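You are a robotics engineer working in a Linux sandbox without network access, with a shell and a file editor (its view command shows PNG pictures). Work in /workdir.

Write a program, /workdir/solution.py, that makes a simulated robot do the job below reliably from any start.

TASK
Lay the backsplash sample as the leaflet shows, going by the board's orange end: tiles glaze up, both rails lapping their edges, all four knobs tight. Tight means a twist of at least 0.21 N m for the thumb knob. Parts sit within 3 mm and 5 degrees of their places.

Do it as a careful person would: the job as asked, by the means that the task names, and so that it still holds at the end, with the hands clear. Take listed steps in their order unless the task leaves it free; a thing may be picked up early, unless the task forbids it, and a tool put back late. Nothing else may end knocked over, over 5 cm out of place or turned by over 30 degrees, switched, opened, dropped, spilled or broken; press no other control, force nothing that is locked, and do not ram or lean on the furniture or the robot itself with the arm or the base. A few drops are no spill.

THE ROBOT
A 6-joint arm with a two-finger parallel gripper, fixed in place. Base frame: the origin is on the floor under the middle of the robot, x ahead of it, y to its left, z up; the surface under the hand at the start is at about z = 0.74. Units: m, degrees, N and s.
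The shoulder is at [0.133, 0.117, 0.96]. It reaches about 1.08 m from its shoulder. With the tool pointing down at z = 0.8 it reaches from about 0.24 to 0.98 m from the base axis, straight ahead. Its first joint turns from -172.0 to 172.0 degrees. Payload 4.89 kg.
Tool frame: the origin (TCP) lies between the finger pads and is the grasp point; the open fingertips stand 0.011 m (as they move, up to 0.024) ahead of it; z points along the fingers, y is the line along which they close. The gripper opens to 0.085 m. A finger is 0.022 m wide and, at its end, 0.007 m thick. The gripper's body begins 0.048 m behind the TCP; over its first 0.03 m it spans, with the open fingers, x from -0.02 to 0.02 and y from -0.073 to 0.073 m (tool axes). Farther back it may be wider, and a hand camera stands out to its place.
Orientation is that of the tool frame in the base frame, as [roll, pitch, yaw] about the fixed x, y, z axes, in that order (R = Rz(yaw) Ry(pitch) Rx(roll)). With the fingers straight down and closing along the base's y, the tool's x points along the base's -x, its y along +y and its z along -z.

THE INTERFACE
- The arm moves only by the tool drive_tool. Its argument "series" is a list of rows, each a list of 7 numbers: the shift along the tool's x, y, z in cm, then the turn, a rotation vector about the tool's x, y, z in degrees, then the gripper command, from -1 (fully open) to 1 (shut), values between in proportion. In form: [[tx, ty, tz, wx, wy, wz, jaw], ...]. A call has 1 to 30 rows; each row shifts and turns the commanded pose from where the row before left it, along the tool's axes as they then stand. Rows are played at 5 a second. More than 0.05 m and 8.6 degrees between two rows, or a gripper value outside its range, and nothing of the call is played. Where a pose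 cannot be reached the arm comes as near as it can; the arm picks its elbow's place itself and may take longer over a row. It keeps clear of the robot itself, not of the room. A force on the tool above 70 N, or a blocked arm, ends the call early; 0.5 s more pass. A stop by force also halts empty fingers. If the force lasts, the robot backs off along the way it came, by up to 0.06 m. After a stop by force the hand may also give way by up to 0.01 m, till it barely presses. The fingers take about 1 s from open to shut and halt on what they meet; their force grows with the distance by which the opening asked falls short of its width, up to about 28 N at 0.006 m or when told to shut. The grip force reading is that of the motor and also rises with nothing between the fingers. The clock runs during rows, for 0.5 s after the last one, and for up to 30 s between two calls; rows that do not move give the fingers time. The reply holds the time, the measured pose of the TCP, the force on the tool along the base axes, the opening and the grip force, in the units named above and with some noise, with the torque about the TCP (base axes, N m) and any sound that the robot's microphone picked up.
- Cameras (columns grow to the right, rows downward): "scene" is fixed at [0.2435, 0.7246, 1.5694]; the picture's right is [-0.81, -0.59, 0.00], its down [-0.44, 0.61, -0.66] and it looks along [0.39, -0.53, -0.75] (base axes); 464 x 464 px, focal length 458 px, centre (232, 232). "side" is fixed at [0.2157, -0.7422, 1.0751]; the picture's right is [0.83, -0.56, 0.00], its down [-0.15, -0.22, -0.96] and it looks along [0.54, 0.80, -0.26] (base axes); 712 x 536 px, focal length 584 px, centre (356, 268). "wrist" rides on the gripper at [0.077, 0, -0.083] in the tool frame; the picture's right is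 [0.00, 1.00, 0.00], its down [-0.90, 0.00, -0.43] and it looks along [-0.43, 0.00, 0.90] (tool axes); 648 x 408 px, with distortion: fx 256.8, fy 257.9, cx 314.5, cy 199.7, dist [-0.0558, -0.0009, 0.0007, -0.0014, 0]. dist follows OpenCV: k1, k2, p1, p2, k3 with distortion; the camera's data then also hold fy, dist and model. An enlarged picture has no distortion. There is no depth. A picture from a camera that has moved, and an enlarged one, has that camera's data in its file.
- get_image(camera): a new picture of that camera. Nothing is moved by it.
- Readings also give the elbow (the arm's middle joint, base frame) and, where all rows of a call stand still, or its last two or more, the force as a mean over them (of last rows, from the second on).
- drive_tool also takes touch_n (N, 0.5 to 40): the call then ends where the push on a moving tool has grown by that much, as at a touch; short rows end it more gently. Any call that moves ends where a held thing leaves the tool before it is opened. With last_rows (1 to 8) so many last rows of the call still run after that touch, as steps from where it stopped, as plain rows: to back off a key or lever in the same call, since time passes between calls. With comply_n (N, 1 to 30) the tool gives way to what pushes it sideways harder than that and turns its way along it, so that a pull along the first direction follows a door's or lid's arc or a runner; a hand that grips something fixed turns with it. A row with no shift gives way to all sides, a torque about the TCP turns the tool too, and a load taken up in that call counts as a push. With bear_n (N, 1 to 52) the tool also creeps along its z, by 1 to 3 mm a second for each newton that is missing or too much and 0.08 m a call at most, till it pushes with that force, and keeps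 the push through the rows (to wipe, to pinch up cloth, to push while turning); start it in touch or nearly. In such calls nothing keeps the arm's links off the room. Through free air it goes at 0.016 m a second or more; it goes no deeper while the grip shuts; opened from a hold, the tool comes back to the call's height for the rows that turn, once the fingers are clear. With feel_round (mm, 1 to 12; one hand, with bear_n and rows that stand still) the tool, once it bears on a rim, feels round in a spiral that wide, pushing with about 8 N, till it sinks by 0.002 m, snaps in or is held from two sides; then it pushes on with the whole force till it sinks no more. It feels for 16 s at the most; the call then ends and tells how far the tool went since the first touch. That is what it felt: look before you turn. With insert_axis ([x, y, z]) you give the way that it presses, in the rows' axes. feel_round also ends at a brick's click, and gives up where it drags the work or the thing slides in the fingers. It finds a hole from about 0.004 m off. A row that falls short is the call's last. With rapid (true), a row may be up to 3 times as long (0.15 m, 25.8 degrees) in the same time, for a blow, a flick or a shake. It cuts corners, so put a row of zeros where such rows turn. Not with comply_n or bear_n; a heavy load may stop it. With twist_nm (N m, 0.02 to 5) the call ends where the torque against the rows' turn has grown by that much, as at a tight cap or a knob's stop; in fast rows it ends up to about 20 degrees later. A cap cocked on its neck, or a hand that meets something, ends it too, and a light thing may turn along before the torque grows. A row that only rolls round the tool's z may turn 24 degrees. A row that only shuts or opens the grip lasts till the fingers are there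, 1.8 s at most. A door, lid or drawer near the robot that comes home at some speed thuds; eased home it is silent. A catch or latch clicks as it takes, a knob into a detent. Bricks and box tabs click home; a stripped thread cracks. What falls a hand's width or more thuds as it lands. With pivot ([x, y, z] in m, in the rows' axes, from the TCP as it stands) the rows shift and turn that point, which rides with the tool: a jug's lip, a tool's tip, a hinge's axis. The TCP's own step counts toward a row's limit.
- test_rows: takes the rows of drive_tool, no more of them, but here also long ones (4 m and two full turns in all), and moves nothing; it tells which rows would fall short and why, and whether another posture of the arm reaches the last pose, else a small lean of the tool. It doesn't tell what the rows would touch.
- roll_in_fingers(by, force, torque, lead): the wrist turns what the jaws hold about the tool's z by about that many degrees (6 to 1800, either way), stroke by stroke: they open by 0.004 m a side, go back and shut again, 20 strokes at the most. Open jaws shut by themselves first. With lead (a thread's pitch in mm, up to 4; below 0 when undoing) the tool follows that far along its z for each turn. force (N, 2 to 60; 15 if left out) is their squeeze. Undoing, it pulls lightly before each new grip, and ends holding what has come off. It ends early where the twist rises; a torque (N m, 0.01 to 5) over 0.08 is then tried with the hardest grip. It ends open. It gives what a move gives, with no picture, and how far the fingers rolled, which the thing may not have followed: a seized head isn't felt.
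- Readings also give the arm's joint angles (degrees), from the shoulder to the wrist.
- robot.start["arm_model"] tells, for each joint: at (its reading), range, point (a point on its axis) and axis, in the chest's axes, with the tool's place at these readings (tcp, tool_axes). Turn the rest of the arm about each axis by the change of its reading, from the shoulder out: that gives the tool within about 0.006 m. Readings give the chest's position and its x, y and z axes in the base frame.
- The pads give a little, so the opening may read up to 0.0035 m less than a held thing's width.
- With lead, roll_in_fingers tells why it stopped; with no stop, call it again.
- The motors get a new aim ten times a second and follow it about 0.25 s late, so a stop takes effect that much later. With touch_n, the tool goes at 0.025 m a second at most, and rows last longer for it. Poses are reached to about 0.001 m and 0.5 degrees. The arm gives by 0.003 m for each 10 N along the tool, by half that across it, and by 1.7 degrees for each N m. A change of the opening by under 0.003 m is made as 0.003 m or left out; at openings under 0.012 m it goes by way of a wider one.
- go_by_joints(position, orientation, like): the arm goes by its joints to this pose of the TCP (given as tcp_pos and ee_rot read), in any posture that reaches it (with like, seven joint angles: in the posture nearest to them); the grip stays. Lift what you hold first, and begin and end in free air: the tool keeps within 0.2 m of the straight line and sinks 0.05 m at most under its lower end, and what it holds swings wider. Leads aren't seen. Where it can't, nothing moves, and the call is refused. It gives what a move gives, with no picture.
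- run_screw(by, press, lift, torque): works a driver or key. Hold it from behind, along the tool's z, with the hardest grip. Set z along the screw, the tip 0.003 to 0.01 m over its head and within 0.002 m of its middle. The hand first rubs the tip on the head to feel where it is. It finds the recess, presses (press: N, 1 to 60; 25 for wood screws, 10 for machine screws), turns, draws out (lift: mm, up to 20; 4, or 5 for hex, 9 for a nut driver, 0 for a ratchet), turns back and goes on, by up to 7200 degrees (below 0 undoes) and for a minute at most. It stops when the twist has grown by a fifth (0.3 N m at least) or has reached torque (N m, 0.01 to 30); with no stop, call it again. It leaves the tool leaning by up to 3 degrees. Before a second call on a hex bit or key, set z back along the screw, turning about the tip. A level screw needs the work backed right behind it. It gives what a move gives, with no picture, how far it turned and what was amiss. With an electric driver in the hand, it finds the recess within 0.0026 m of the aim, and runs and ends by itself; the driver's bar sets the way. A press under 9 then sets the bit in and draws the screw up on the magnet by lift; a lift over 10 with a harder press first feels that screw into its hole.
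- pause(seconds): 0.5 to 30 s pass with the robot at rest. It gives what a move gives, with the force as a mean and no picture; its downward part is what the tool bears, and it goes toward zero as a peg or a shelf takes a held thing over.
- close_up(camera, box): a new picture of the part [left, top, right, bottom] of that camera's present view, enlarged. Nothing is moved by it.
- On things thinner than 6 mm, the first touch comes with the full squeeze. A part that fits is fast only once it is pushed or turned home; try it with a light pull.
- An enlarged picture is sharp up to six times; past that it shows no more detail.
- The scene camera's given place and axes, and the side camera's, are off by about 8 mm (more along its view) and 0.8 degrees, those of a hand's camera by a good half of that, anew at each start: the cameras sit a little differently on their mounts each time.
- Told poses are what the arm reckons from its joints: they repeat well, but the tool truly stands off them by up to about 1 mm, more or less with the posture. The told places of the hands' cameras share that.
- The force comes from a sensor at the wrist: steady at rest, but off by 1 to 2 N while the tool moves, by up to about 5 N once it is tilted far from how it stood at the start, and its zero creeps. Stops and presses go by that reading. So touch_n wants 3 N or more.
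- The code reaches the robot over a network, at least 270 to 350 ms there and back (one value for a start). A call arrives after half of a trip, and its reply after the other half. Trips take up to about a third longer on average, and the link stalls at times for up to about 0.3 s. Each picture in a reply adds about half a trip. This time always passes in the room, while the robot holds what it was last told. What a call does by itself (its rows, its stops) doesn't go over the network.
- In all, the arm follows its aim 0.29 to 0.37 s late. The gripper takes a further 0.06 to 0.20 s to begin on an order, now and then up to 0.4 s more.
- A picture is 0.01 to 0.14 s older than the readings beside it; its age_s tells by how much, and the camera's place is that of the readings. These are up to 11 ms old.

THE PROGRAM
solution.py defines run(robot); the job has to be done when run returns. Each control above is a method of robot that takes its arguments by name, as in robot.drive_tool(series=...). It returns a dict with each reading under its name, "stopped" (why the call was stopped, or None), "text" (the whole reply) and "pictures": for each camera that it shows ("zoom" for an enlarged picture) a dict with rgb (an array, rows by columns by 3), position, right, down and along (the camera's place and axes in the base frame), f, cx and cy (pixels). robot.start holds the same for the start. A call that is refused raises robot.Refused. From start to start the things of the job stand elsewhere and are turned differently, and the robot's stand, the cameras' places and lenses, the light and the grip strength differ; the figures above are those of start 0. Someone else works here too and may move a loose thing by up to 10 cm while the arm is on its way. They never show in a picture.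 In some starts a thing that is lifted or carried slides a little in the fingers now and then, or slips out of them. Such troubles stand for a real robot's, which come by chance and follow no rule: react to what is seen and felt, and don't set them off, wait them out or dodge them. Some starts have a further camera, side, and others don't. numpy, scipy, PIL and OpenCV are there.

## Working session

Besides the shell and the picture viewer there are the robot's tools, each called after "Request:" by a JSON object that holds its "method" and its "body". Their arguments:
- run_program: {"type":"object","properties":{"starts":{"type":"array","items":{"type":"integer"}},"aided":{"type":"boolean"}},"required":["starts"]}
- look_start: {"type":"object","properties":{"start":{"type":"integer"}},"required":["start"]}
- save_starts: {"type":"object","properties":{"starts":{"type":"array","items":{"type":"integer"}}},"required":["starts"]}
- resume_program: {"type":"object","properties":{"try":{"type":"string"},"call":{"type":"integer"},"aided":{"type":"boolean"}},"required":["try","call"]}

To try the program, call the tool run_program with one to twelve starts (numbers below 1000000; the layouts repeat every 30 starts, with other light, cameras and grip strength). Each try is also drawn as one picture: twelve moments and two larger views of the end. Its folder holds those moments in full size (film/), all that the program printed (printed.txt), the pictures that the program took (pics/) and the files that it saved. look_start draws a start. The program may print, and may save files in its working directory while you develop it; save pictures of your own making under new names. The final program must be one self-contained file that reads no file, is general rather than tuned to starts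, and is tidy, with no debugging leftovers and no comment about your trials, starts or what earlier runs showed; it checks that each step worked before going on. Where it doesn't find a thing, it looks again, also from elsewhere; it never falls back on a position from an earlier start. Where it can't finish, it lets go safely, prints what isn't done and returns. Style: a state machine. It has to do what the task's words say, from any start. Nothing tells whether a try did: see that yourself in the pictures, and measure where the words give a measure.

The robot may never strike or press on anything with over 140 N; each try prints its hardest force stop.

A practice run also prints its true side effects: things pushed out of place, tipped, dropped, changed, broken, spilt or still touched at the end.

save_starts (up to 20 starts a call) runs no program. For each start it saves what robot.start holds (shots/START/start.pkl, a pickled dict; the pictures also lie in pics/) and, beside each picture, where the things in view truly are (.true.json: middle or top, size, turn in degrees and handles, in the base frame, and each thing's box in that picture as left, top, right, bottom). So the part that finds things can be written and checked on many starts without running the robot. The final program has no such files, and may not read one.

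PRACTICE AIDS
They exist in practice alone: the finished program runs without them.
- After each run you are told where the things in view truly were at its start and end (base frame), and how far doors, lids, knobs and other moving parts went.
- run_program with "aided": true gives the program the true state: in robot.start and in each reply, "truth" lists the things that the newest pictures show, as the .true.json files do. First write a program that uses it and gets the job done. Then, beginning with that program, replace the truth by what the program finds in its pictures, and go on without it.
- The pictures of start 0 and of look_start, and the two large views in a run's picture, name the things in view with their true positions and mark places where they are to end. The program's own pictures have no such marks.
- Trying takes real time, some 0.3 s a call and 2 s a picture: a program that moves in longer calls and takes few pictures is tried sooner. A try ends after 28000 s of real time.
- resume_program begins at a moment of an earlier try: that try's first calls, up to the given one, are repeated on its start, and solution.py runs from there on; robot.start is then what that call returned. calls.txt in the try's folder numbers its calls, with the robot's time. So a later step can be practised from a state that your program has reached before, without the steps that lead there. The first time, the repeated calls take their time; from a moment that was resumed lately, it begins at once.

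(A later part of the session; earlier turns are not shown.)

```bash
cd /workdir && cat src/e_table.py src/f_hand.py
```

```text
# ---------------------------------------------------------------------------------------------
# What lies where, and how a part can be got at
# ---------------------------------------------------------------------------------------------

# A grasp's tool frame and its attitude, in which the part is to be set down, are in the part's frame.
Grasp = namedtuple("Grasp", "tool width opening attitude cost")
Plan = namedtuple("Plan", "cost part grasp shift blockers")

GRIP_DEPTH, SHALLOW_DEPTHS, LEANING_DEPTH = 0.006, (0.0045, 0.0033), 0.0105
ANY_LEADS = {"knob": (0.0,), "blue": (0.0, 0.01, -0.01), "rail": (0.0, 0.02, -0.02, 0.04, -0.04),
             **dict.fromkeys(("liner", "green", "white"), (0.0, 0.012, -0.012, 0.03, -0.03))}
FINGER_PLAY, WIDE_PLAY = 0.006, 0.016
LEAFLET_MARGIN, WRIST_ROOM = 0.012, 0.11
BLOCKER_COST = 0.3
LEAST_ROOM, AMPLE_ROOM = 0.006, 0.026
NO_SHIFT = np.zeros((1, 3))
DRAGS = np.array([length * heading(angle) for length in np.arange(0.008, 0.22, 0.008)
                  for angle in range(0, 360, 10)])


def hand_bodies(opening):
    return [*gripper_bodies(opening), CAMERA_AND_WRIST]


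def hand_points(opening):
    return np.vstack(hand_bodies(opening))


def turns_for(kind, attitude):
    """The ways round in which the fingers can close on a part's upper face."""
    return range(0, 360, min(180, SAME_AFTER[kind]) if attitude[2, 2] else 180)


def straight_grasps(kind, attitude, leads, shallow=False):
    """Grasps square to the upper face, led off its middle toward the camera."""
    face, (length, width, height) = upper_face(kind, attitude)
    depth, play = (height / 2 + 0.003, FINGER_PLAY + 0.002) if kind == "knob" else (GRIP_DEPTH, FINGER_PLAY)
    choices = itertools.product(turns_for(kind, attitude), leads, (depth, *(SHALLOW_DEPTHS if shallow else ())))
    return [Grasp(face.nudged(np.zeros(3), turn * UP) @ Frame([-lead, 0.0, tip_ahead(width) - reach], FINGERS_DOWN),
                  width, width + play, attitude, 0.5 * abs(lead) + 10 * (depth - reach))
            for turn, lead, reach in choices if abs(lead) < length / 2]


def turning_grasps(part):
    """Leaning grasps for a quarter turn about the fingers' line: upright if that does it, else on end."""
    lean = 45 if SIZE[part.kind][0] > 0.1 else 55  # a short part on end leaves the camera little room
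    for lying in (UPRIGHT, part.attitude):
        face, (_, width, _) = upper_face(part.kind, lying)
        grasps = []
        for turn in turns_for(part.kind, lying):
            corner = face.nudged(-LEANING_DEPTH * UP, turn * UP)
            tool = (corner @ Frame(np.zeros(3), FINGERS_DOWN @ rotation([0.0, lean, 0.0]))).nudged(
                [FINGER_HALF_WIDTH, 0.0, -tip_ahead(width)])
            _, across, ahead = (part.frame @ tool).R[2]
            if ahead < -0.4 and abs(across) < 0.4:
                attitude = UPRIGHT if lying is UPRIGHT else corner.R @ rotation([0.0, 90.0, 0.0])
                grasps.append(Grasp(tool, width, min(WIDE_OPEN, width + WIDE_PLAY), attitude, abs(across)))
        if grasps:
            break
    return grasps


def grasp_pose(part, grasp):
    tool = part.frame @ grasp.tool
    return pose_of(tool, bearing_of(tool.p))


def askew(pose):
    """How far the wrist is rolled from its middle."""
    return abs(pose.yaw - bearing_of(pose.p))


def leads_for(slot):
    """How far off its middle a part may be gripped."""
    if slot.kind == "rail":
        return (0.04,)  # brings the nearer hole into the camera's view
    if slot.kind in ("knob", "blue"):
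        return (0.0,)
    by_stud = any(abs(slot.x - x) < 0.02 and abs(slot.y - y) < 0.05 for x, y in STUDS)
    return (0.012, -0.012) if by_stud else (0.0, 0.012, -0.012)


class Table:
    """The board, the leaflet, the loose parts and the laid ones."""

    def __init__(self):
        self.z = TABLE_Z
        self.outline = self.board = self.leaflet = None
        self.loose, self.laid, self.misled = [], [], []

    @property
    def open_slots(self):
        return [slot for slot in SLOTS if slot not in self.laid]

    def seat(self, slot):
        return self.board @ seat_of(slot)

    def laid_bodies(self, but=None):
        return [self.seat(slot).outer(body_of(slot.kind)) for slot in self.laid if slot != but]

    def stud_bodies(self):
        return [self.board.outer(stud) for stud in STUD_BODIES]

    def board_body(self):
        return self.board.outer(BOARD_BODY + RIB_HEIGHT * UP * (BOARD_BODY[:, 2:] == 0))

    def bodies(self, but=None):
        """The board, what is on it and the loose parts."""
        return [self.board_body(), *self.stud_bodies(), *self.laid_bodies(but),
                *[part.body for part in self.loose if part is not but]]

    def obstacles(self, but=None):
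        """Bodies with the loose parts that they belong to (None for what stays put)."""
        fixed = [self.board_body(), self.leaflet.outer(LEAFLET_BODY), *self.stud_bodies(), *self.laid_bodies()]
        return [(body, None) for body in fixed] + [(part.body, part) for part in self.loose if part is not but]

    def lies_flat(self, part):
        """Whether a part lies on the bare table, the right way up."""
        return part.upright and part.body[:, 2].max() < self.z + SIZE[part.kind][2] + 0.002

    def is_raised(self, part):
        return part.body[:, 2].min() > self.z + 0.002

    def knows(self, part):
        """Whether a sighting is just another one of a known part."""
        place, raised = part.top.p, self.is_raised(part)
        for other in self.loose + [Part(slot.kind, self.seat(slot)) for slot in self.laid]:
            x, y, _ = abs(other.top.inner(place))
            alike = (other.kind == part.kind and x < max(0.023, SIZE[part.kind][0] / 4) and y < 0.023
                     and abs(wrap(part.top.angle - other.top.angle, min(180, SAME_AFTER[part.kind]))) < 20)
            if other is not part and (alike or not raised and gap(place[None], other.body)[0] < 0):
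                return True
        return False

    def missing(self):
        """How many parts of each kind are neither laid nor known to lie loose."""
        return Counter(slot.kind for slot in self.open_slots) - Counter(part.kind for part in self.loose)

    def sightings(self, mosaic, rise, on_board, upset):
        """Scores and parts for all that looks like a missing kind, lying this high over the table."""
        board = cells_under(self.board_body())
        allowed = (cv2.dilate(board, np.ones((21, 21))) > 0 if on_board
                   else cv2.erode(cells_under(self.outline), np.ones((21, 21) if rise else (9, 9))) > board)
        return [(score, resting(kind, attitude, x, y, self.z + rise, angle))
                for kind in self.missing() for attitude in (attitudes_of(kind) if upset else [UPRIGHT])
                for score, x, y, angle in
                mosaic.find_parts(kind, attitude, mosaic.looks_of(kind, attitude, on_board), allowed)]

    def doubt(self, part):
        """What speaks against a sighting: that the like has misled here before, or that black parts are near."""
        place, black = part.top.p, [slot for slot in self.laid if slot.kind in ("liner", "knob")]
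        by_black = part.kind == "knob" and any(
            gap(place[None], self.seat(slot).outer(body_of(slot.kind)))[0] < 0.015 for slot in black)
        return (0.15 * sum(np.linalg.norm((place - spot)[:2]) < 0.015 for spot in self.misled) + 0.2 * by_black
                + 0.05 * (not part.upright) + 0.05 * self.is_raised(part))

    def take_in(self, sightings, least):
        """Takes the best sightings for the missing parts."""
        rated = [(score - self.doubt(part), part) for score, part in sightings]
        for score, part in sorted(rated, key=lambda sighting: -sighting[0]):
            if score > least and part.kind in self.missing() and not self.knows(part):
                self.loose.append(part)

    def slot_under(self, part):
        """The open slot that a loose part nearly lies in, if any."""
        for slot in self.open_slots:
            off = self.seat(slot).inverse() @ part.frame
            if (slot.kind == part.kind and part.upright and np.linalg.norm(off.p[:2]) < 0.007 and abs(off.p[2]) < 0.015
                    and abs(wrap(off.angle, SAME_AFTER[slot.kind])) < 8):
                return slot
        return None

    def travel_floor(self):
        """The height above which hand and load pass over everything but the leaflet."""
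        if self.board is None:
            return self.z + 0.06
        return max(body[:, 2].max() for body in self.bodies()) + 0.007

    def clear_of_leaflet(self, pose, points):
        if self.leaflet is None:
            return True
        return (leaflet_distance(self.leaflet, pose.outer(points)) > LEAFLET_MARGIN
                and leaflet_distance(self.leaflet, np.array(pose.wrist()[1:])) > 0.065 + LEAFLET_MARGIN)

    def allows(self, pose, points, floor=0.0):
        """Whether the arm reaches the pose, these points of the tool being clear and above a floor."""
        return (pose.within_reach() and self.clear_of_leaflet(pose, points)
                and pose.outer(points)[:, 2].min() >= floor and pose.wrist()[1][2] > self.z + WRIST_ROOM)

    def lets_pass(self, pose, opening, but, shift=NO_SHIFT[0]):
        """Whether the hand can come down to the pose and make the shift, meeting no part but the given one."""
        for body, piece in itertools.product(self.bodies(but), hand_bodies(opening)):
            low = below(pose.outer(piece), body[:, 2].max() + 0.002)
            if len(low) and gap(low, body, [shift], swept=True)[0] < 0.001:
                return False
        return True

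    def has_room(self, pose, opening, part):
        """Whether the hand can get to this pose at a part, and away from it again."""
        points = hand_points(opening)
        lift = max(self.travel_floor(), part.body[:, 2].max() + 0.007) - pose.outer(points)[:, 2].min()
        return (self.allows(pose, points, self.z + 0.0005) and self.allows(pose.shifted(lift * UP), points)
                and self.lets_pass(pose, opening, part))

    def turning_grasp(self, part):
        """The best grasp with room for it that brings an upset part nearer to upright, if there is one."""
        choices = [(grasp_pose(part, grasp), grasp) for grasp in ([] if part.upright else turning_grasps(part))]
        choices.sort(key=lambda choice: choice[1].cost + 0.0005 * askew(choice[0]))
        return next((grasp for pose, grasp in choices if self.has_room(pose, grasp.opening, part)), None)

    def bears(self, body, shifts, margin):
        """For each shift, whether the body's middle lies on the table, that far from its edge."""
        return np.array([cv2.pointPolygonTest(self.outline, tuple(place), True) > margin
                         for place in (body.mean(axis=0) + shifts)[:, :2].tolist()])

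    def plan(self, part, leads, shifts, keep=()):
        """The cheapest way to a grasp: a drag by one of the shifts, after clearing other parts away."""
        body, length = part.body, np.linalg.norm(shifts, axis=1)
        moving, bottom = length > 0, body[:, 2].min()
        others = [(other, owner) for other, owner in self.obstacles(part)
                  if gap(body, other)[0] < length.max() + 0.04]
        price = np.array([np.inf if owner is None or owner in keep
                          else BLOCKER_COST * (1.5 if owner.kind == "rail" else 1) for _, owner in others])
        crossed = np.zeros((len(others), len(shifts)), bool)
        for row, (other, _) in zip(crossed, others):
            if moving.any() and other[:, 2].max() > bottom + 0.002:
                row |= gap(body, other, shifts, swept=True) < min(0.005, gap(body, other)[0] - 0.0005)
        base = np.where(~moving | self.bears(body, shifts, 0.04), length + 0.05 * moving, np.inf)
        best = Plan(np.inf, part, None, None, [])
        for grasp in straight_grasps(part.kind, part.attitude, leads, not self.lies_flat(part)):
            pose, points = grasp_pose(part, grasp), hand_points(grasp.opening)
            fingers = [pose.outer(finger[finger[:, 2] > 0]) for finger in finger_bodies(grasp.opening)]
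            if askew(pose) > 135 or np.vstack(fingers)[:, 2].min() < self.z + 0.001:
                continue
            blocked = crossed.copy()
            for finger, (row, (other, _)) in itertools.product(fingers, zip(blocked, others)):
                if other[:, 2].max() > finger[:, 2].min() - 0.0005:
                    row |= gap(finger, other, shifts) < np.where(moving, 0.007, 0.0012)
            costs = base + np.where(blocked, price[:, None], 0).sum(axis=0) + 0.00005 * askew(pose) + grasp.cost
            costs[radius_of(pose.p + shifts) > UPRIGHT_REACH - 0.012 * moving] = np.inf
            for index in np.argsort(costs):
                if costs[index] >= best.cost:
                    break
                if self.clear_of_leaflet(pose.shifted(shifts[index]), points):
                    blockers = [owner for hit, (_, owner) in zip(blocked[:, index], others) if hit]
                    best = Plan(costs[index], part, grasp, shifts[index] if moving[index] else None, blockers)
        return best

    def best_plan(self, parts, leads, keep=()):
        """The plan for the part that is easiest to get; drags are weighed only where needed."""
        for shifts in (NO_SHIFT, np.vstack([NO_SHIFT, DRAGS])):
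            best = min((self.plan(part, leads, shifts, keep) for part in parts), key=lambda plan: plan.cost)
            if best.cost < BLOCKER_COST:
                break
        if best.cost == np.inf:
            raise Trouble(f"no way shows to get at the {best.part.kind} part")
        return best

    def free_spots(self, part, attitude, reserved=()):
        """The part set down on the bare table in an attitude: the nearer and the roomier, the earlier."""
        places = lattice(np.arange(0.3, 1.0, 0.012), np.arange(-0.8, 0.96, 0.012), (0.0,))
        farthest = UPRIGHT_REACH - (0.03 if attitude[2, 2] > 0.5 else 0.12)
        places = places[(radius_of(places) < farthest) & (radius_of(places) > 0.4)]
        spots, present = [], angle_of(part.frame.R @ attitude[:, 1]) - 90
        for angle in range(0, 360, 15 if part.kind == "rail" else 45):
            body, free = resting(part.kind, attitude, 0.0, 0.0, self.z, angle).body, places
            for corner in body[::max(1, len(body) // 8)]:
                free = free[self.bears(corner[None], free, 0.015)]
            room = np.full(len(free), AMPLE_ROOM)
            for other in [other for other, _ in self.obstacles()] + list(reserved):
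                room = np.minimum(room, gap(body, other, free))
                free, room = free[room > LEAST_ROOM], room[room > LEAST_ROOM]
            costs = (np.linalg.norm(free[:, :2] - part.frame.p[:2], axis=1) + 30 * (AMPLE_ROOM - room)
                     + 0.0005 * abs(wrap(angle - present)))
            spots += [(cost, x, y, angle) for cost, (x, y, _) in zip(costs, free)]
        return (resting(part.kind, attitude, x, y, self.z, angle) for _, x, y, angle in sorted(spots))


# ---------------------------------------------------------------------------------------------
# The hand at work
# ---------------------------------------------------------------------------------------------

WHOLE_VIEW, CLOSE_VIEW = (0, 0, 648, 408), (108, 10, 540, 282)
LOAD_VIEWS = {"rail": (0, 0, 648, 408), "knob": (214, 160, 414, 320), **dict.fromkeys(TILES, (60, 20, 588, 380))}
PRESS = 0.002


class Hand:
    """Travels over the table, looks, grips, sets down and drags."""

    def __init__(self, arm, table):
        self.arm, self.table = arm, table
        self.load = None  # the part that is held, in the tool's frame
        self.grasp = None

    def points(self):
        points = hand_points(self.arm.width)
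        if self.load is None:
            return points
        body = body_of(self.load.kind)
        return np.vstack([points, *[self.load.frame.outer(body * [share, 1, 1]) for share in (1, 0.7, 0.4)]])

    def over(self, pose, points=None):
        """The pose raised to the height for travel."""
        lowest = pose.outer(self.points() if points is None else points)[:, 2].min()
        return pose.shifted(max(0.0, self.table.travel_floor() - lowest) * UP)

    def rise(self):
        above = self.over(self.arm.pose)
        if above.p[2] > self.arm.pose.p[2] + 0.001:
            self.arm.move(above, 0.015)

    def rise_and_grip(self, opening):
        if opening != self.arm.opening:
            self.rise()
            self.arm.grip(opening)

    def travel(self, goal):
        """Goes to the place over the goal, drawing back and up where the leaflet is in the way."""
        start, end = self.over(self.arm.pose), self.over(goal)
        points, floor = self.points(), self.table.travel_floor() - 0.003
        step = 0.035 if self.load is None else 0.025
        routes = []
        for back, up in itertools.product((0.0, 0.04, 0.08, 0.14, 0.22, 0.3), (0.0, 0.03, 0.08)):
            bends = [pose.shifted(up * UP - back * heading(bearing_of(pose.p))) for pose in (start, end)]
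            stops = [start, *(bends if back or up else []), end]
            route = [self.over(pose, points) for here, there in zip(stops, stops[1:])
                     for pose in here.steps_to(there, step)]
            routes.append((sum(not self.table.allows(pose, points, floor) for pose in route), route))
            if not routes[-1][0]:
                break
        lift = self.arm.pose.steps_to(start, 0.015) if start.p[2] > self.arm.pose.p[2] + 0.001 else []
        self.arm.follow(lift + min(routes, key=lambda route: route[0])[1])

    def descend(self, pose, points, tolerance):
        """Comes down to the pose through what should be free air, and settles there."""
        if self.arm.move(pose, 0.005, TOUCH_N + 1.5):
            raise Trouble("something is in the way under the hand")
        self.arm.settle(pose, points, tolerance)

    def look_at(self, point, turn=0.0, distance=0.105):
        """A close picture of a point, leaning the tool as far as reach and leaflet ask for."""
        self.rise_and_grip(WIDE_OPEN)
        bearing, points = bearing_of(point), hand_points(WIDE_OPEN)
        for farther, lean, swing in itertools.product((0.0, 0.05, 0.1), range(0, 41, 8), (0, 25, -25, 50, -50)):
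            pose = Pose(point, bearing + turn, leaning(lean, bearing + swing))
            pose = pose.shifted(-(distance + farther) * pose.R[:, 2])
            if self.table.allows(pose, points, self.table.travel_floor()):
                self.travel(pose)
                return self.arm.look(CLOSE_VIEW)
        raise Trouble("a place is out of the hand camera's reach")

    def pick(self, part, grasp):
        """Grips a part; over one that lies flat, a last picture corrects the aim."""
        arm = self.arm
        self.travel(grasp_pose(part, grasp))
        arm.grip(grasp.opening)
        if part.upright:
            spread = LYING if part.frame.slant < 1 else (0.002, 0.002, 0.001, 1.0, 1.0, 1.0)
            view = arm.look(LOAD_VIEWS["rail" if part.kind == "rail" else "blue"])
            fit = fit_part([view], part.kind, part.frame, spread, 0.003, self.table.bodies(part)[1:])
            if fit.support < 0.5:
                raise Trouble(f"the {part.kind} part is no longer in its place")
            part.frame = fit.frame
        pose, fingers = grasp_pose(part, grasp), np.vstack(finger_bodies(grasp.opening))
        self.descend(pose.shifted((part.body[:, 2].max() + 0.002 - pose.outer(fingers)[:, 2].min()) * UP),
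                     fingers, 0.0005)
        if arm.move(pose, 0.002, TOUCH_N):
            raise Trouble(f"the fingers land on something at the {part.kind} part")
        arm.grip(0.0)
        if not -0.0036 < arm.width - grasp.width < 0.0022:
            raise Trouble(f"the {part.kind} part isn't in the fingers as it should be")
        self.load, self.grasp = Part(part.kind, grasp.tool.inverse()), grasp
        self.load.frame.p[2] = arm.tool.inner(part.frame.p)[2]
        self.table.loose.remove(part)

    def holds(self):
        return self.load is not None and self.arm.opening == 0 and self.arm.width > 0.008

    def see_load(self, view):
        """How the load sits in the fingers, by this picture."""
        kind = self.load.kind
        spread = (0.004, 0.0015, 1e-5, 1e-3, 1e-3, 1e-3 if kind == "knob" else 1.0)
        fit = fit_part([view], kind, view.tool @ self.load.frame, spread, 0.003)
        if not self.holds() or fit.support < CONVINCING:
            raise Trouble(f"the {kind} part has slid in the fingers")
        return view.tool.inverse() @ fit.frame

    def pose_for(self, place):
        """The tool's pose that puts the load on the place; None if the arm can't get there."""
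        pose, points = pose_of(place @ self.load.frame.inverse(), bearing_of(place.p)), self.points()
        return pose if all(self.table.allows(stop, points) for stop in (pose, self.over(pose))) else None

    def release(self):
        self.arm.grip(max(self.arm.width + FINGER_PLAY, self.grasp.opening))
        self.load = None

    def park(self, reserved=()):
        """Sets the load down on a free spot of the table. Tells whether there was one."""
        table, load, taken = self.table, Part(self.load.kind, self.arm.tool @ self.load.frame), []
        for spot in table.free_spots(load, self.grasp.attitude, reserved):
            pose = self.pose_for(spot.frame)
            if (pose is None or any(np.linalg.norm(spot.frame.p - other) < 0.1 for other in taken)
                    or not table.has_room(pose, self.grasp.opening, spot)
                    or not spot.upright and table.turning_grasp(spot) is None):
                continue
            self.travel(pose)
            if (self.arm.feel_down(pose) or 0.0) > 0.008 and len(taken) < 2:
                taken.append(spot.frame.p)
                continue
            self.release()
            spot.measured = not spot.upright
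            table.loose.append(spot)
            self.rise()
            return True
        return False

    def fingertip_pose(self, part, spots, shift):
        """A pose with the shut fingertips on one of the part's spots, free to make the shift."""
        points, top, bearing = hand_points(0.0), part.top, bearing_of(part.frame.p)
        along = wrap(top.angle - bearing, 180)
        stances = [(0, 0, roll) for roll in (along, 0, 90, -90)]
        for rolls in ((0, -160, 150), (90, -90)):
            stances += itertools.product((12, 20, 28, 35, 42, 48), (0, 20, -20, 40, -40), rolls)
        for spot, (lean, swing, roll) in itertools.product(spots, stances):
            pose = Pose(np.zeros(3), bearing + swing + roll, leaning(lean, bearing + swing))
            hand = pose.outer(points)
            pose = pose.shifted(top.outer(spot) - hand[hand[:, 2] < hand[:, 2].min() + 0.0005].mean(axis=0))
            stops = (pose, pose.shifted(shift), self.over(pose, points), self.over(pose.shifted(shift), points))
            if (all(self.table.allows(stop, points) for stop in stops)
                    and self.table.lets_pass(pose, 0.0, part, shift)):
                return pose
        raise Trouble(f"the fingertips can't get at the {part.kind} part")

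    def touch(self, part, spots, shift=np.zeros(3)):
        """Touches a part with shut fingers. Gives how much higher than expected it is."""
        pose = self.fingertip_pose(part, spots, shift)
        self.rise_and_grip(0.0)
        self.travel(pose)
        height = self.arm.feel_down(pose)
        if height is None:
            raise Trouble(f"the {part.kind} part isn't felt in its place")
        return height

    def drag(self, part, shift):
        """Slides a part along with the fingertips pressed on its top."""
        middle = np.array([0.0, RAIL_HOLES[0][1] if part.kind == "rail" and part.upright else 0.0, 0.0])
        ahead = unit(shift) @ part.top.R * upper_face(part.kind, part.attitude)[1] * [1, 1, 0]
        if abs(self.touch(part, [middle + share * ahead for share in (0.1, 0.0, 0.3)], shift)) > 0.007:
            raise Trouble(f"the {part.kind} part doesn't lie as it seemed to")
        pressed = self.arm.pose.shifted(-PRESS * UP)
        self.arm.follow([pressed, pressed, *pressed.steps_to(pressed.shifted(shift), 0.005)], pressing=True)
        part.frame, part.measured = Frame(part.frame.p + shift, part.frame.R), False
        self.rise()
```

```bash
cd /workdir && cat src/g_job.py; cat dev/build.py dev/ed.py dev/x_drop.py; ls dev runs
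```

```text
# ---------------------------------------------------------------------------------------------
# The job
# ---------------------------------------------------------------------------------------------

# Radius, height, lean and bearing of the tool for each picture of a survey.
SURVEY_STOPS = ([(0.56, 1.13, 0, bearing) for bearing in (-28, 6, 40)]
                + [(0.76, 1.10, 18, bearing) for bearing in (50, 28, 6, -16, -38)])
# Place along the board, turn and distance for each close picture of it.
BOARD_STOPS = [(-0.11, 0, 0.15), (0.11, 0, 0.15), (0.03, 90, 0.15), (0.0, 0, 0.09), (-0.03, -90, 0.15)]
SEATED_HEIGHT, SEATED_SHIFT = 0.0013, 0.0022
KNOB_TORQUE, KNOB_PITCH_MM = 0.3, 1.25
MOST_TROUBLES, MOST_TRIES, MOST_RESEATS = 12, 40, 5
MOSAIC_HEIGHT, SURE_SIGHTING, FAINT_SIGHTING = 0.011, 0.66, 0.42
# Where a fallen part is sought, too: how high it lies over the table, and whether on the board.
RAISED_LEVELS = [(0.015, False), (BOARD_THICK + 0.003, True), (BOARD_THICK + 0.014, True),
                 (BOARD_THICK + STUD_HEIGHT, True)]


class Job:
    """The state machine: each state is a method that returns the next state."""

    def __init__(self, robot):
        self.arm, self.table = Arm(robot), Table()
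        self.hand = Hand(self.arm, self.table)
        self.views, self.surveys, self.upset = [], 0, set()
        self.calibrated = self.mapped = False
        self.slot, self.plan, self.reserved, self.no_room = SLOTS[0], None, [], set()
        self.tight, self.reviewed, self.doubts = set(), 0, []
        self.troubles, self.tries, self.reseats = Counter(), Counter(), 0

    def run(self):
        state = self.survey
        while state is not None:
            try:
                state = state()
            except Trouble as trouble:
                print(f"{state.__name__}: {trouble}")
                self.troubles[self.slot] += 1
                self.mapped, self.reviewed, self.doubts = False, 0, []
                state = self.recover if self.troubles[self.slot] <= MOST_TROUBLES else self.give_up

    # ----- finding things

    def survey(self):
        """Photographs the whole table from above, from other places each time."""
        self.hand.rise_and_grip(WIDE_OPEN)
        if self.table.leaflet is None:
            self.arm.move(self.arm.pose.shifted((SURVEY_STOPS[0][1] - self.arm.pose.p[2]) * UP))
        self.views, aside = [], (0, 7, -7)[self.surveys % 3]
        self.surveys += 1
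        for radius, height, lean, bearing in SURVEY_STOPS:
            place = SHOULDER + radius * heading(bearing + aside) + (height - SHOULDER[2]) * UP
            self.hand.travel(Pose(place, bearing + aside, leaning(lean, bearing + aside)))
            self.views.append(self.arm.look(WHOLE_VIEW))
        return self.find_board

    def find_board(self):
        table = self.table
        if table.leaflet is None:
            self.find_leaflet()
        floor = table.z + BOARD_THICK
        found = Mosaic(self.views, floor).find_board()
        if found is not None:
            table.board = level(*found[0], floor, found[1])
        elif table.board is None:
            raise Trouble("the board doesn't show")
        return self.measure_board if self.calibrated else self.calibrate

    def find_leaflet(self):
        found = Mosaic(self.views, self.table.z).find_leaflet()
        if found is None:
            raise Trouble("the leaflet doesn't show")
        self.table.leaflet = level(*found[0], self.table.z, found[1])

    def board_views(self, stops):
        return [self.hand.look_at(self.table.board.outer([along, 0.0, 0.0]), turn, distance)
                for along, turn, distance in stops]

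    def covers(self, view, but=None):
        """What may hide the board or a part on it."""
        load = [] if self.hand.load is None else [view.tool.outer(self.hand.load.body)]
        return self.table.bodies(but)[1:] + load

    def fit_board(self, views, reach, support):
        """Corrects the board's pose from the views. Tells whether the board is there."""
        spread = (reach / 6, reach / 6, 1e-5, 1e-3, 1e-3, 80 * reach)
        fit = fit_edges(views, board_edges, self.table.board, spread, reach, self.covers(views[0]))
        if fit.support > support:
            self.table.board = fit.frame
        return fit.support > support

    def shows_laid(self, views, slot):
        seat = self.table.seat(slot)
        fit = fit_part(views, slot.kind, seat, LYING, 0.003, self.covers(views[0], slot))
        return fit.support > 0.45 and abs(seat.inner(fit.frame.p)).max() < SEATED_SHIFT

    def calibrate(self):
        """Measures the camera's mount on the board's ribs, and the board's height by touch."""
        table, views = self.table, self.board_views(BOARD_STOPS)
        fit, mount = fit_mount(views, table.board, self.arm.mount)
        if fit.support < CONVINCING:
            table.board = None
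            raise Trouble("the board's ribs don't fit the pictures")
        table.board = fit.frame
        pocket = Part("blue", table.board.nudged([SLOTS[1].x, SLOTS[1].y, 0.0]))
        pose = Pose(pocket.frame.p + tip_ahead(0.0) * UP, bearing_of(pocket.frame.p))
        self.arm.grip(0.0)
        self.hand.travel(pose)
        height = self.arm.feel_down(pose, 0.01)
        if height is None or abs(height) > 0.008:
            raise Trouble("the board isn't felt where it shows")
        table.z += height
        fit, self.arm.mount = fit_mount(views, table.board.nudged(height * UP), mount)
        table.board, self.calibrated = fit.frame, True
        for view in self.views:
            view.remount(self.arm.mount)
        self.find_leaflet()
        return self.map_parts

    def measure_board(self):
        views = self.board_views(BOARD_STOPS[:2])
        if not (self.fit_board(views, 0.016, 0.3) and self.fit_board(views, 0.004, 0.6)):
            raise Trouble("the board's ribs don't fit the pictures")
        return self.map_parts

    def map_parts(self):
        """Finds the loose parts in the survey: flat on the table or, failing that, anywhere and any way up."""
        table, covers = self.table, [self.table.leaflet.outer(LEAFLET_BODY)]
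        mosaic = Mosaic(self.views, table.z + MOSAIC_HEIGHT, covers)
        table.loose, table.outline = [], mosaic.table_outline(table.board)
        table.take_in(table.sightings(mosaic, 0.0, False, upset=False), SURE_SIGHTING)
        if table.missing():
            sightings = table.sightings(mosaic, 0.0, False, upset=True)
            for rise, on_board in RAISED_LEVELS:
                mosaic = Mosaic(self.views, table.z + MOSAIC_HEIGHT + rise, covers)
                sightings += table.sightings(mosaic, rise, on_board, upset=True)
            table.take_in(sightings, FAINT_SIGHTING)
        self.mapped = True
        return self.choose

    # ----- getting hold of a part

    def choose(self):
        """Takes up the leaflet's next step, once all that is laid has been found in order."""
        table = self.table
        if not self.mapped:
            return self.survey
        for part in table.loose:
            if table.slot_under(part) is not None and self.reseats < MOST_RESEATS:
                self.doubts.append(table.slot_under(part))
                table.loose.remove(part)
                break
        if self.doubts:
            self.slot = self.doubts.pop(0)
            return self.check_knob if self.slot.kind == "knob" else self.check
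        due = [slot for slot in SLOTS if slot not in table.laid or slot.kind == "knob" and slot not in self.tight]
        tidy = all(table.lies_flat(part) for part in table.loose)
        if tidy and self.reviewed != len(table.laid) and (not due or due[0].kind == "rail"):
            return self.review
        if not due:
            return self.finish
        self.slot = due[0]
        self.tries[self.slot] += 1
        if self.tries[self.slot] > MOST_TRIES:
            return self.give_up
        if max(radius_of(table.board.outer([x, y, 0.0])) for x, y in STUDS) > UPRIGHT_REACH:
            return self.pull_board
        return self.check_knob if self.slot in table.laid else self.make_plan

    def make_plan(self):
        """Picks the part to handle next: one that lies on something, one in the way, or the one due."""
        table, self.reserved = self.table, []
        keep = [part for part in table.loose if (self.slot, part.kind) in self.no_room]
        strays = sorted((part for part in table.loose if not table.lies_flat(part)),
                        key=lambda part: -part.body[:, 2].max())
        parts = strays[:1] or [part for part in table.loose if part.kind == self.slot.kind]
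        if not parts:
            raise Trouble(f"no {self.slot.kind} part shows")
        if strays and not strays[0].measured:
            self.plan = Plan(0.0, strays[0], None, None, [])
            return self.inspect
        if strays:
            self.reserved.append(table.board_body())
            self.plan = Plan(0.0, strays[0], table.turning_grasp(strays[0]), None, [])
            if self.plan.grasp is not None:
                return self.pick
        self.plan = table.best_plan(parts, ANY_LEADS[parts[0].kind] if strays else leads_for(self.slot), keep)
        while self.plan.blockers:
            body, shift, blocker = self.plan.part.body, self.plan.shift, self.plan.blockers[0]
            keep.append(self.plan.part)
            self.reserved.append(body if shift is None else np.vstack([body, body + shift]))
            self.plan = table.best_plan([blocker], ANY_LEADS[blocker.kind], keep)
        if not self.plan.part.measured:
            return self.inspect
        return self.pick if self.plan.shift is None else self.drag

    def pull_board(self):
        """Draws one end of the board nearer, by its near stud, till the far stud is within reach."""
        table, arm = self.table, self.arm
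        x, y = max(STUDS, key=lambda stud: radius_of(table.board.outer([*stud, 0.0])))
        far, near = [table.board.outer([x, side * y, STUD_HEIGHT - 0.009]) for side in (1, -1)]
        shift = (radius_of(far) - UPRIGHT_REACH + 0.004) * heading(bearing_of(far) + 180)
        pose = Pose(near + tip_ahead(0.01) * UP, angle_of(-shift))
        self.hand.travel(pose)
        arm.grip(0.02)
        self.hand.descend(pose, np.zeros((1, 3)), 0.001)
        arm.grip(0.0)
        if arm.width < STUD_RADIUS:
            raise Trouble("the stud isn't in the fingers")
        arm.move(pose.shifted(shift), 0.003, pressing=True)
        arm.grip(0.02)
        self.mapped = False
        return self.survey

    def inspect(self):
        """Measures the planned part, and its neighbours, from close by."""
        table, part = self.table, self.plan.part
        ends = (-0.12, 0.12) if part.kind == "rail" else (0.0,)
        views = [self.hand.look_at(part.top.outer([end, 0.0, 0.0])) for end in ends]
        fit, least = None, CONVINCING
        if table.lies_flat(part) and part.kind not in self.upset:
            fit = best_fit(views, part, table.bodies(part)[1:])
        if fit is None or fit.support < least:
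            views += [self.hand.look_at(part.top.p, turn) for turn in (-70, 70)]
            fit, least = search_pose(views, part, table.z), PLAUSIBLE
        sighted, counted_on = part.top.p, table.lies_flat(part) or part.kind == self.slot.kind
        part.frame, part.measured = fit.frame, True
        if fit.support < least or not has_colour(views, part.kind, fit.frame) or table.knows(part):
            table.misled.append(sighted)
            table.loose.remove(part)
            if counted_on:
                raise Trouble(f"the {part.kind} part isn't where it was seen")
            return self.choose
        for other in table.loose:
            if other is not part and table.lies_flat(other) and gap(part.body, other.body)[0] < 0.04:
                fit = fit_part(views, other.kind, other.frame, LYING, 0.006, table.bodies(other)[1:])
                other.frame = fit.frame if fit.support > CONVINCING else other.frame
        return self.choose

    def drag(self):
        self.hand.drag(self.plan.part, self.plan.shift)
        return self.choose

    def pick(self):
        self.hand.pick(self.plan.part, self.plan.grasp)
        return self.park if self.reserved else self.align

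    def park(self):
        if not self.hand.park(self.reserved):
            self.no_room.add((self.slot, self.plan.part.kind))
            raise Trouble(f"the table has no room for the {self.plan.part.kind} part")
        return self.choose

    # ----- laying it

    def fingers_meet(self, pose, bodies):
        """Whether the fingers, as they open at the pose, are over any of the bodies."""
        fingers = [pose.outer(finger) for finger in finger_bodies(self.hand.grasp.opening)]
        return any(gap(finger, body)[0] < 0.001 for finger in fingers for body in bodies)

    def seat_pose(self):
        poses = [self.hand.pose_for(self.table.seat(self.slot).nudged(np.zeros(3), turn * UP))
                 for turn in range(0, 360, SAME_AFTER[self.slot.kind])]
        poses = [pose for pose in poses if pose is not None and not self.fingers_meet(pose, self.table.stud_bodies())]
        if not poses:
            raise Trouble(f"the {self.slot.kind} part can't be laid with this grip")
        return min(poses, key=askew)

    def grip_depth(self):
        return tip_ahead(self.arm.width) - self.hand.load.frame.p[2]

    def align(self):
        """Brings the load just over its seat, measuring it and the board on the way down."""
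        hand, kind = self.hand, self.slot.kind
        hand.travel(self.seat_pose())
        view = self.arm.look(LOAD_VIEWS[kind])
        hand.load.frame = hand.see_load(view)
        around = [self.arm.look(WHOLE_VIEW) if kind == "knob" else view]
        if not self.fit_board(around, 0.003, 0.5) and not any(self.shows_laid(around, slot) for slot in self.table.laid):
            raise Trouble("the board is no longer in its place")
        gate = {"rail": STUD_HEIGHT + 0.0015, "knob": STUD_HEIGHT - SIZE["rail"][2] + 0.0015}.get(
            kind, max(self.grip_depth() + 0.0008, RIB_HEIGHT + 0.0015))
        marks = body_of(kind) * ([0.75, 0, 1] if kind == "rail" else 1)
        hand.descend(self.seat_pose().shifted(gate * UP), hand.load.frame.outer(marks), 0.0003)
        slide = hand.see_load(self.arm.look(LOAD_VIEWS[kind])).outer(marks) - hand.load.frame.outer(marks)
        self.tries[self.slot] += 1
        return self.align if abs(slide).max() > 0.0012 and self.tries[self.slot] < MOST_TRIES else self.lower

    def lower(self):
        """Lets the load down as far as the fingers can go, and lets go of it."""
        arm, kind, pose = self.arm, self.slot.kind, self.seat_pose()
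        if kind == "knob":
            return self.thread
        hemmed = self.fingers_meet(pose, self.table.laid_bodies())
        if kind == "rail" or not hemmed:
            rest = self.grip_depth() + SIZE["blue"][2] - SIZE[kind][2] if hemmed else 0.0
            for _ in range(3 if kind == "rail" else 1):  # a rail that binds on a stud takes another push
                height = arm.feel_down(pose.shifted(rest * UP)) or 0.0
                if height < 0.002:
                    break
            if height > 0.006:
                raise Trouble(f"the {kind} part doesn't go down")
            arm.move(arm.pose.shifted(0.001 * UP))
        self.hand.release()
        self.reseats = 0
        return self.check

    def check(self):
        """Sees and feels whether the part lies in its seat; one that rests on a rib is slid home."""
        table, slot, seat = self.table, self.slot, self.table.seat(self.slot)
        if slot in table.laid:
            table.laid.remove(slot)
        spots = [(x, RAIL_HOLES[0][1], 0.0) for x in (-0.09, 0.09)] if slot.kind == "rail" else [np.zeros(3)]
        views = [self.hand.look_at(seat.outer(spot), 0, 0.07) for spot in spots]
        fit = fit_part(views, slot.kind, seat, LYING, 0.005, self.covers(views[0]))
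        if fit.support < CONVINCING and slot.kind != "rail":
            fit = best_fit(views, Part(slot.kind, seat), self.covers(views[0]))
        self.reseats += 1
        if fit.support < 0.5:
            raise Trouble(f"the {slot.kind} part doesn't show in its seat")
        part, off = Part(slot.kind, fit.frame), (seat.p - fit.frame.p) * [1, 1, 0]
        height = max(self.hand.touch(part, [spot]) for spot in spots)
        if height < SEATED_HEIGHT and abs(off @ seat.R).max() < SEATED_SHIFT:
            table.laid.append(slot)
            self.reseats = 0
            return self.choose
        if slot.kind == "rail" or self.reseats >= MOST_RESEATS:
            raise Trouble(f"the {slot.kind} part doesn't go into its seat")
        self.hand.drag(part, off + 0.002 * unit(off))
        return self.check

    def thread(self):
        """Feels the held knob onto its stud and starts it."""
        arm, gate, seat = self.arm, self.arm.pose, self.seat_pose()
        stud_top = STUD_HEIGHT - SIZE["rail"][2]
        for offset in [np.zeros(3), *ring(0.0008, 0.0, 6)]:
            if offset.any():
                arm.move(gate.shifted(offset))
                arm.settle(gate.shifted(offset), np.zeros((1, 3)), 0.0003)
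            height = arm.feel_down(seat.shifted(offset + (stud_top - 0.003) * UP))
            if height is not None and height < 0.0012:
                self.hand.load = None
                self.table.laid.append(self.slot)
                return self.turn_knob
        raise Trouble("the knob doesn't go onto its stud")

    def turn_knob(self):
        reply = self.arm.roll(by=1800, force=15, torque=KNOB_TORQUE, lead=KNOB_PITCH_MM)
        if "torque asked" in (reply["stopped"] or ""):
            self.tight.add(self.slot)
        self.arm.move(Pose(self.arm.pose.p + 0.014 * UP, self.arm.pose.yaw))
        return self.check_knob

    def check_knob(self):
        """Sees the knob on its stud and feels how far down it is; till it is tight, grips it anew."""
        table, slot, seat = self.table, self.slot, self.table.seat(self.slot)
        if slot in table.laid:
            table.laid.remove(slot)
        tight, height = slot in self.tight, self.hand.touch(Part("knob", seat), [np.zeros(3)])
        self.tight.discard(slot)
        knob = Part("knob", seat.nudged(height * UP))
        self.hand.rise_and_grip(0.044)
        fit = fit_part([self.arm.look(CLOSE_VIEW)], "knob", knob.frame, LYING, 0.003)
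        if fit.support < 0.5 or np.linalg.norm(fit.frame.p - knob.frame.p) > 0.003:
            raise Trouble("the knob doesn't show on its stud")
        table.laid.append(slot)
        if tight and height < SEATED_HEIGHT:
            self.tight.add(slot)
            return self.choose
        self.tries[slot] += 1
        if self.tries[slot] > MOST_TRIES:
            return self.give_up
        poses = [grasp_pose(Part("knob", fit.frame), grasp) for grasp in straight_grasps("knob", UPRIGHT, (0.0,))]
        self.hand.descend(min(poses, key=askew), np.zeros((1, 3)), 0.0004)
        return self.turn_knob

    def review(self):
        """Looks over all that is laid: before a rail covers the tiles' edges, and at the end."""
        table, views = self.table, self.board_views(BOARD_STOPS[:2])
        if not self.fit_board(views, 0.004, 0.5):
            raise Trouble("the board is no longer in its place")
        self.doubts = [slot for slot in table.laid if not self.shows_laid(views, slot)]
        self.reviewed = len(table.laid)
        return self.choose

    # ----- troubles and the end

    def recover(self):
        """Frees the hand, so that the table can be surveyed afresh."""
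        self.arm.wait(1.0)
        if self.hand.load is not None or self.arm.opening == 0 and self.arm.width > 0.003:
            self.upset.add(self.plan.part.kind)
        if self.hand.holds() and not self.hand.park():
            return self.give_up
        self.hand.load = None
        if self.arm.opening == 0 and self.arm.width > 0.003:
            self.arm.grip(self.arm.width + FINGER_PLAY)
        return self.survey

    def withdraw(self):
        self.hand.rise_and_grip(WIDE_OPEN)
        bearing = bearing_of(self.arm.pose.p)
        self.hand.travel(Pose(SHOULDER + 0.5 * heading(bearing) + 0.05 * UP, bearing))

    def finish(self):
        self.withdraw()
        print("The sample is laid.")

    def give_up(self):
        try:
            if self.hand.holds():
                self.arm.feel_down(self.arm.pose, self.arm.pose.p[2] - self.table.z)
                self.hand.release()
            self.withdraw()
        except Trouble as trouble:
            print(f"give_up: {trouble}")
        left = Counter(slot.kind for slot in SLOTS
                       if slot not in (self.tight if slot.kind == "knob" else self.table.laid))
        print("Not done:", ", ".join(f"{count} {kind}" for kind, count in left.items()) or "the last check")


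def run(robot):
    Job(robot).run()
import sys,re,glob
sys.path.insert(0,'/workdir/dev')
src=''.join(open(f).read() for f in sorted(glob.glob('/workdir/src/[a-z]_*.py')))
if len(sys.argv)>1:
    job=src[src.index('class Job'):]
    states=sorted(set(re.findall(r'(?:return|else|state =) self\.(\w+)\b(?![.(\[])',job))&set(re.findall(r'def (\w+)\(self\)',job)))
    stop=sys.argv[2] if len(sys.argv)>2 else 'None'
    src+=f'\nSTATES={states}\nSAVE_VIEWS=True\nSTOP_AT={stop}\n'+open('/workdir/dev/hook.py').read()
    if len(sys.argv)>3: src+=open(sys.argv[3]).read()
    print(states)
compile(src,'solution.py','exec'); open('/workdir/solution.py','w').write(src); print(len(src.splitlines()),'lines')
def ed(name,*pairs):
    import glob
    p=glob.glob(f'/workdir/src/{name}_*.py')[0]; s=open(p).read()
    for a,b in zip(pairs[::2],pairs[1::2]):
        if isinstance(a,tuple):
            i=s.index(a[0]); j=s.index(a[1],i); s=s[:i]+b+s[j:]
        else:
            assert s.count(a)==1,(s.count(a),a); s=s.replace(a,b)
    open(p,'w').write(s)

_rng=np.random.default_rng(); _dropped=set(); _follow=Arm.follow
DROP_P=dict(liner=1,blue=.7,green=.5,white=.5,rail=.7,knob=1)
def _f(arm,poses,touch=None,pressing=False):
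    J=_J[0]
    if _S[0]=='align' and J.hand.load is not None and touch is None and len(poses)>6 and J.slot not in _dropped:
        _dropped.add(J.slot)
        if _rng.random()<DROP_P[J.slot.kind]:
            k=int(_rng.integers(3,len(poses))); ps=poses[:k+3]
            steps=[a.inverse()@b for a,b in zip([arm.aim,*ps],ps)]+[STILL]*4
            op=float(np.clip(1-2*(arm.width+.012)/WIDE_OPEN,-1,1))
            rows=[[*(100*s.p).tolist(),*rotation_vector(s.R).tolist(),1. if i<k else op] for i,s in enumerate(steps)]
            for i in range(0,len(rows),30): arm.reading=arm.robot.drive_tool(series=rows[i:i+30])
            arm.take_stock(); arm.opening=arm.width
            raise Trouble('DEVDROP %s at %s'%(J.slot.kind,_r(poses[k].p,3)))
    return _follow(arm,poses,touch,pressing)
Arm.follow=_f
dev:
build.py
ed.py
geo.py
hook.py
load.py
mini.py
mont.py
p1_arm.py
plot.py
sim.py
t1.py
t10.py
t11.py
t12.py
t13.py
t14.py
t15.py
t16.py
t17.py
t2.py
t3.py
t4.py
t5.py
t6.py
t7.py
t8.py
t9.py
truth.py
v.py
x_drop.py
x_flip.py

runs:
002_start0
004_start0
005_start0
006_start0
007_start0
008_start0
009_start0
009_start7
010_start31
010_start33
010_start35
010_start36
010_start42
010_start52
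010_start56
010_start57
011_start60
011_start63
011_start65
011_start82
012_start60
012_start63
012_start65
012_start82
013_start61
013_start66
013_start69
013_start72
013_start79
013_start88
014_start61
015_start100
015_start101
015_start103
015_start92
015_start94
015_start98
016_start38
016_start43
017_start104
017_start105
017_start106
017_start107
017_start110
017_start113
018_start107
```

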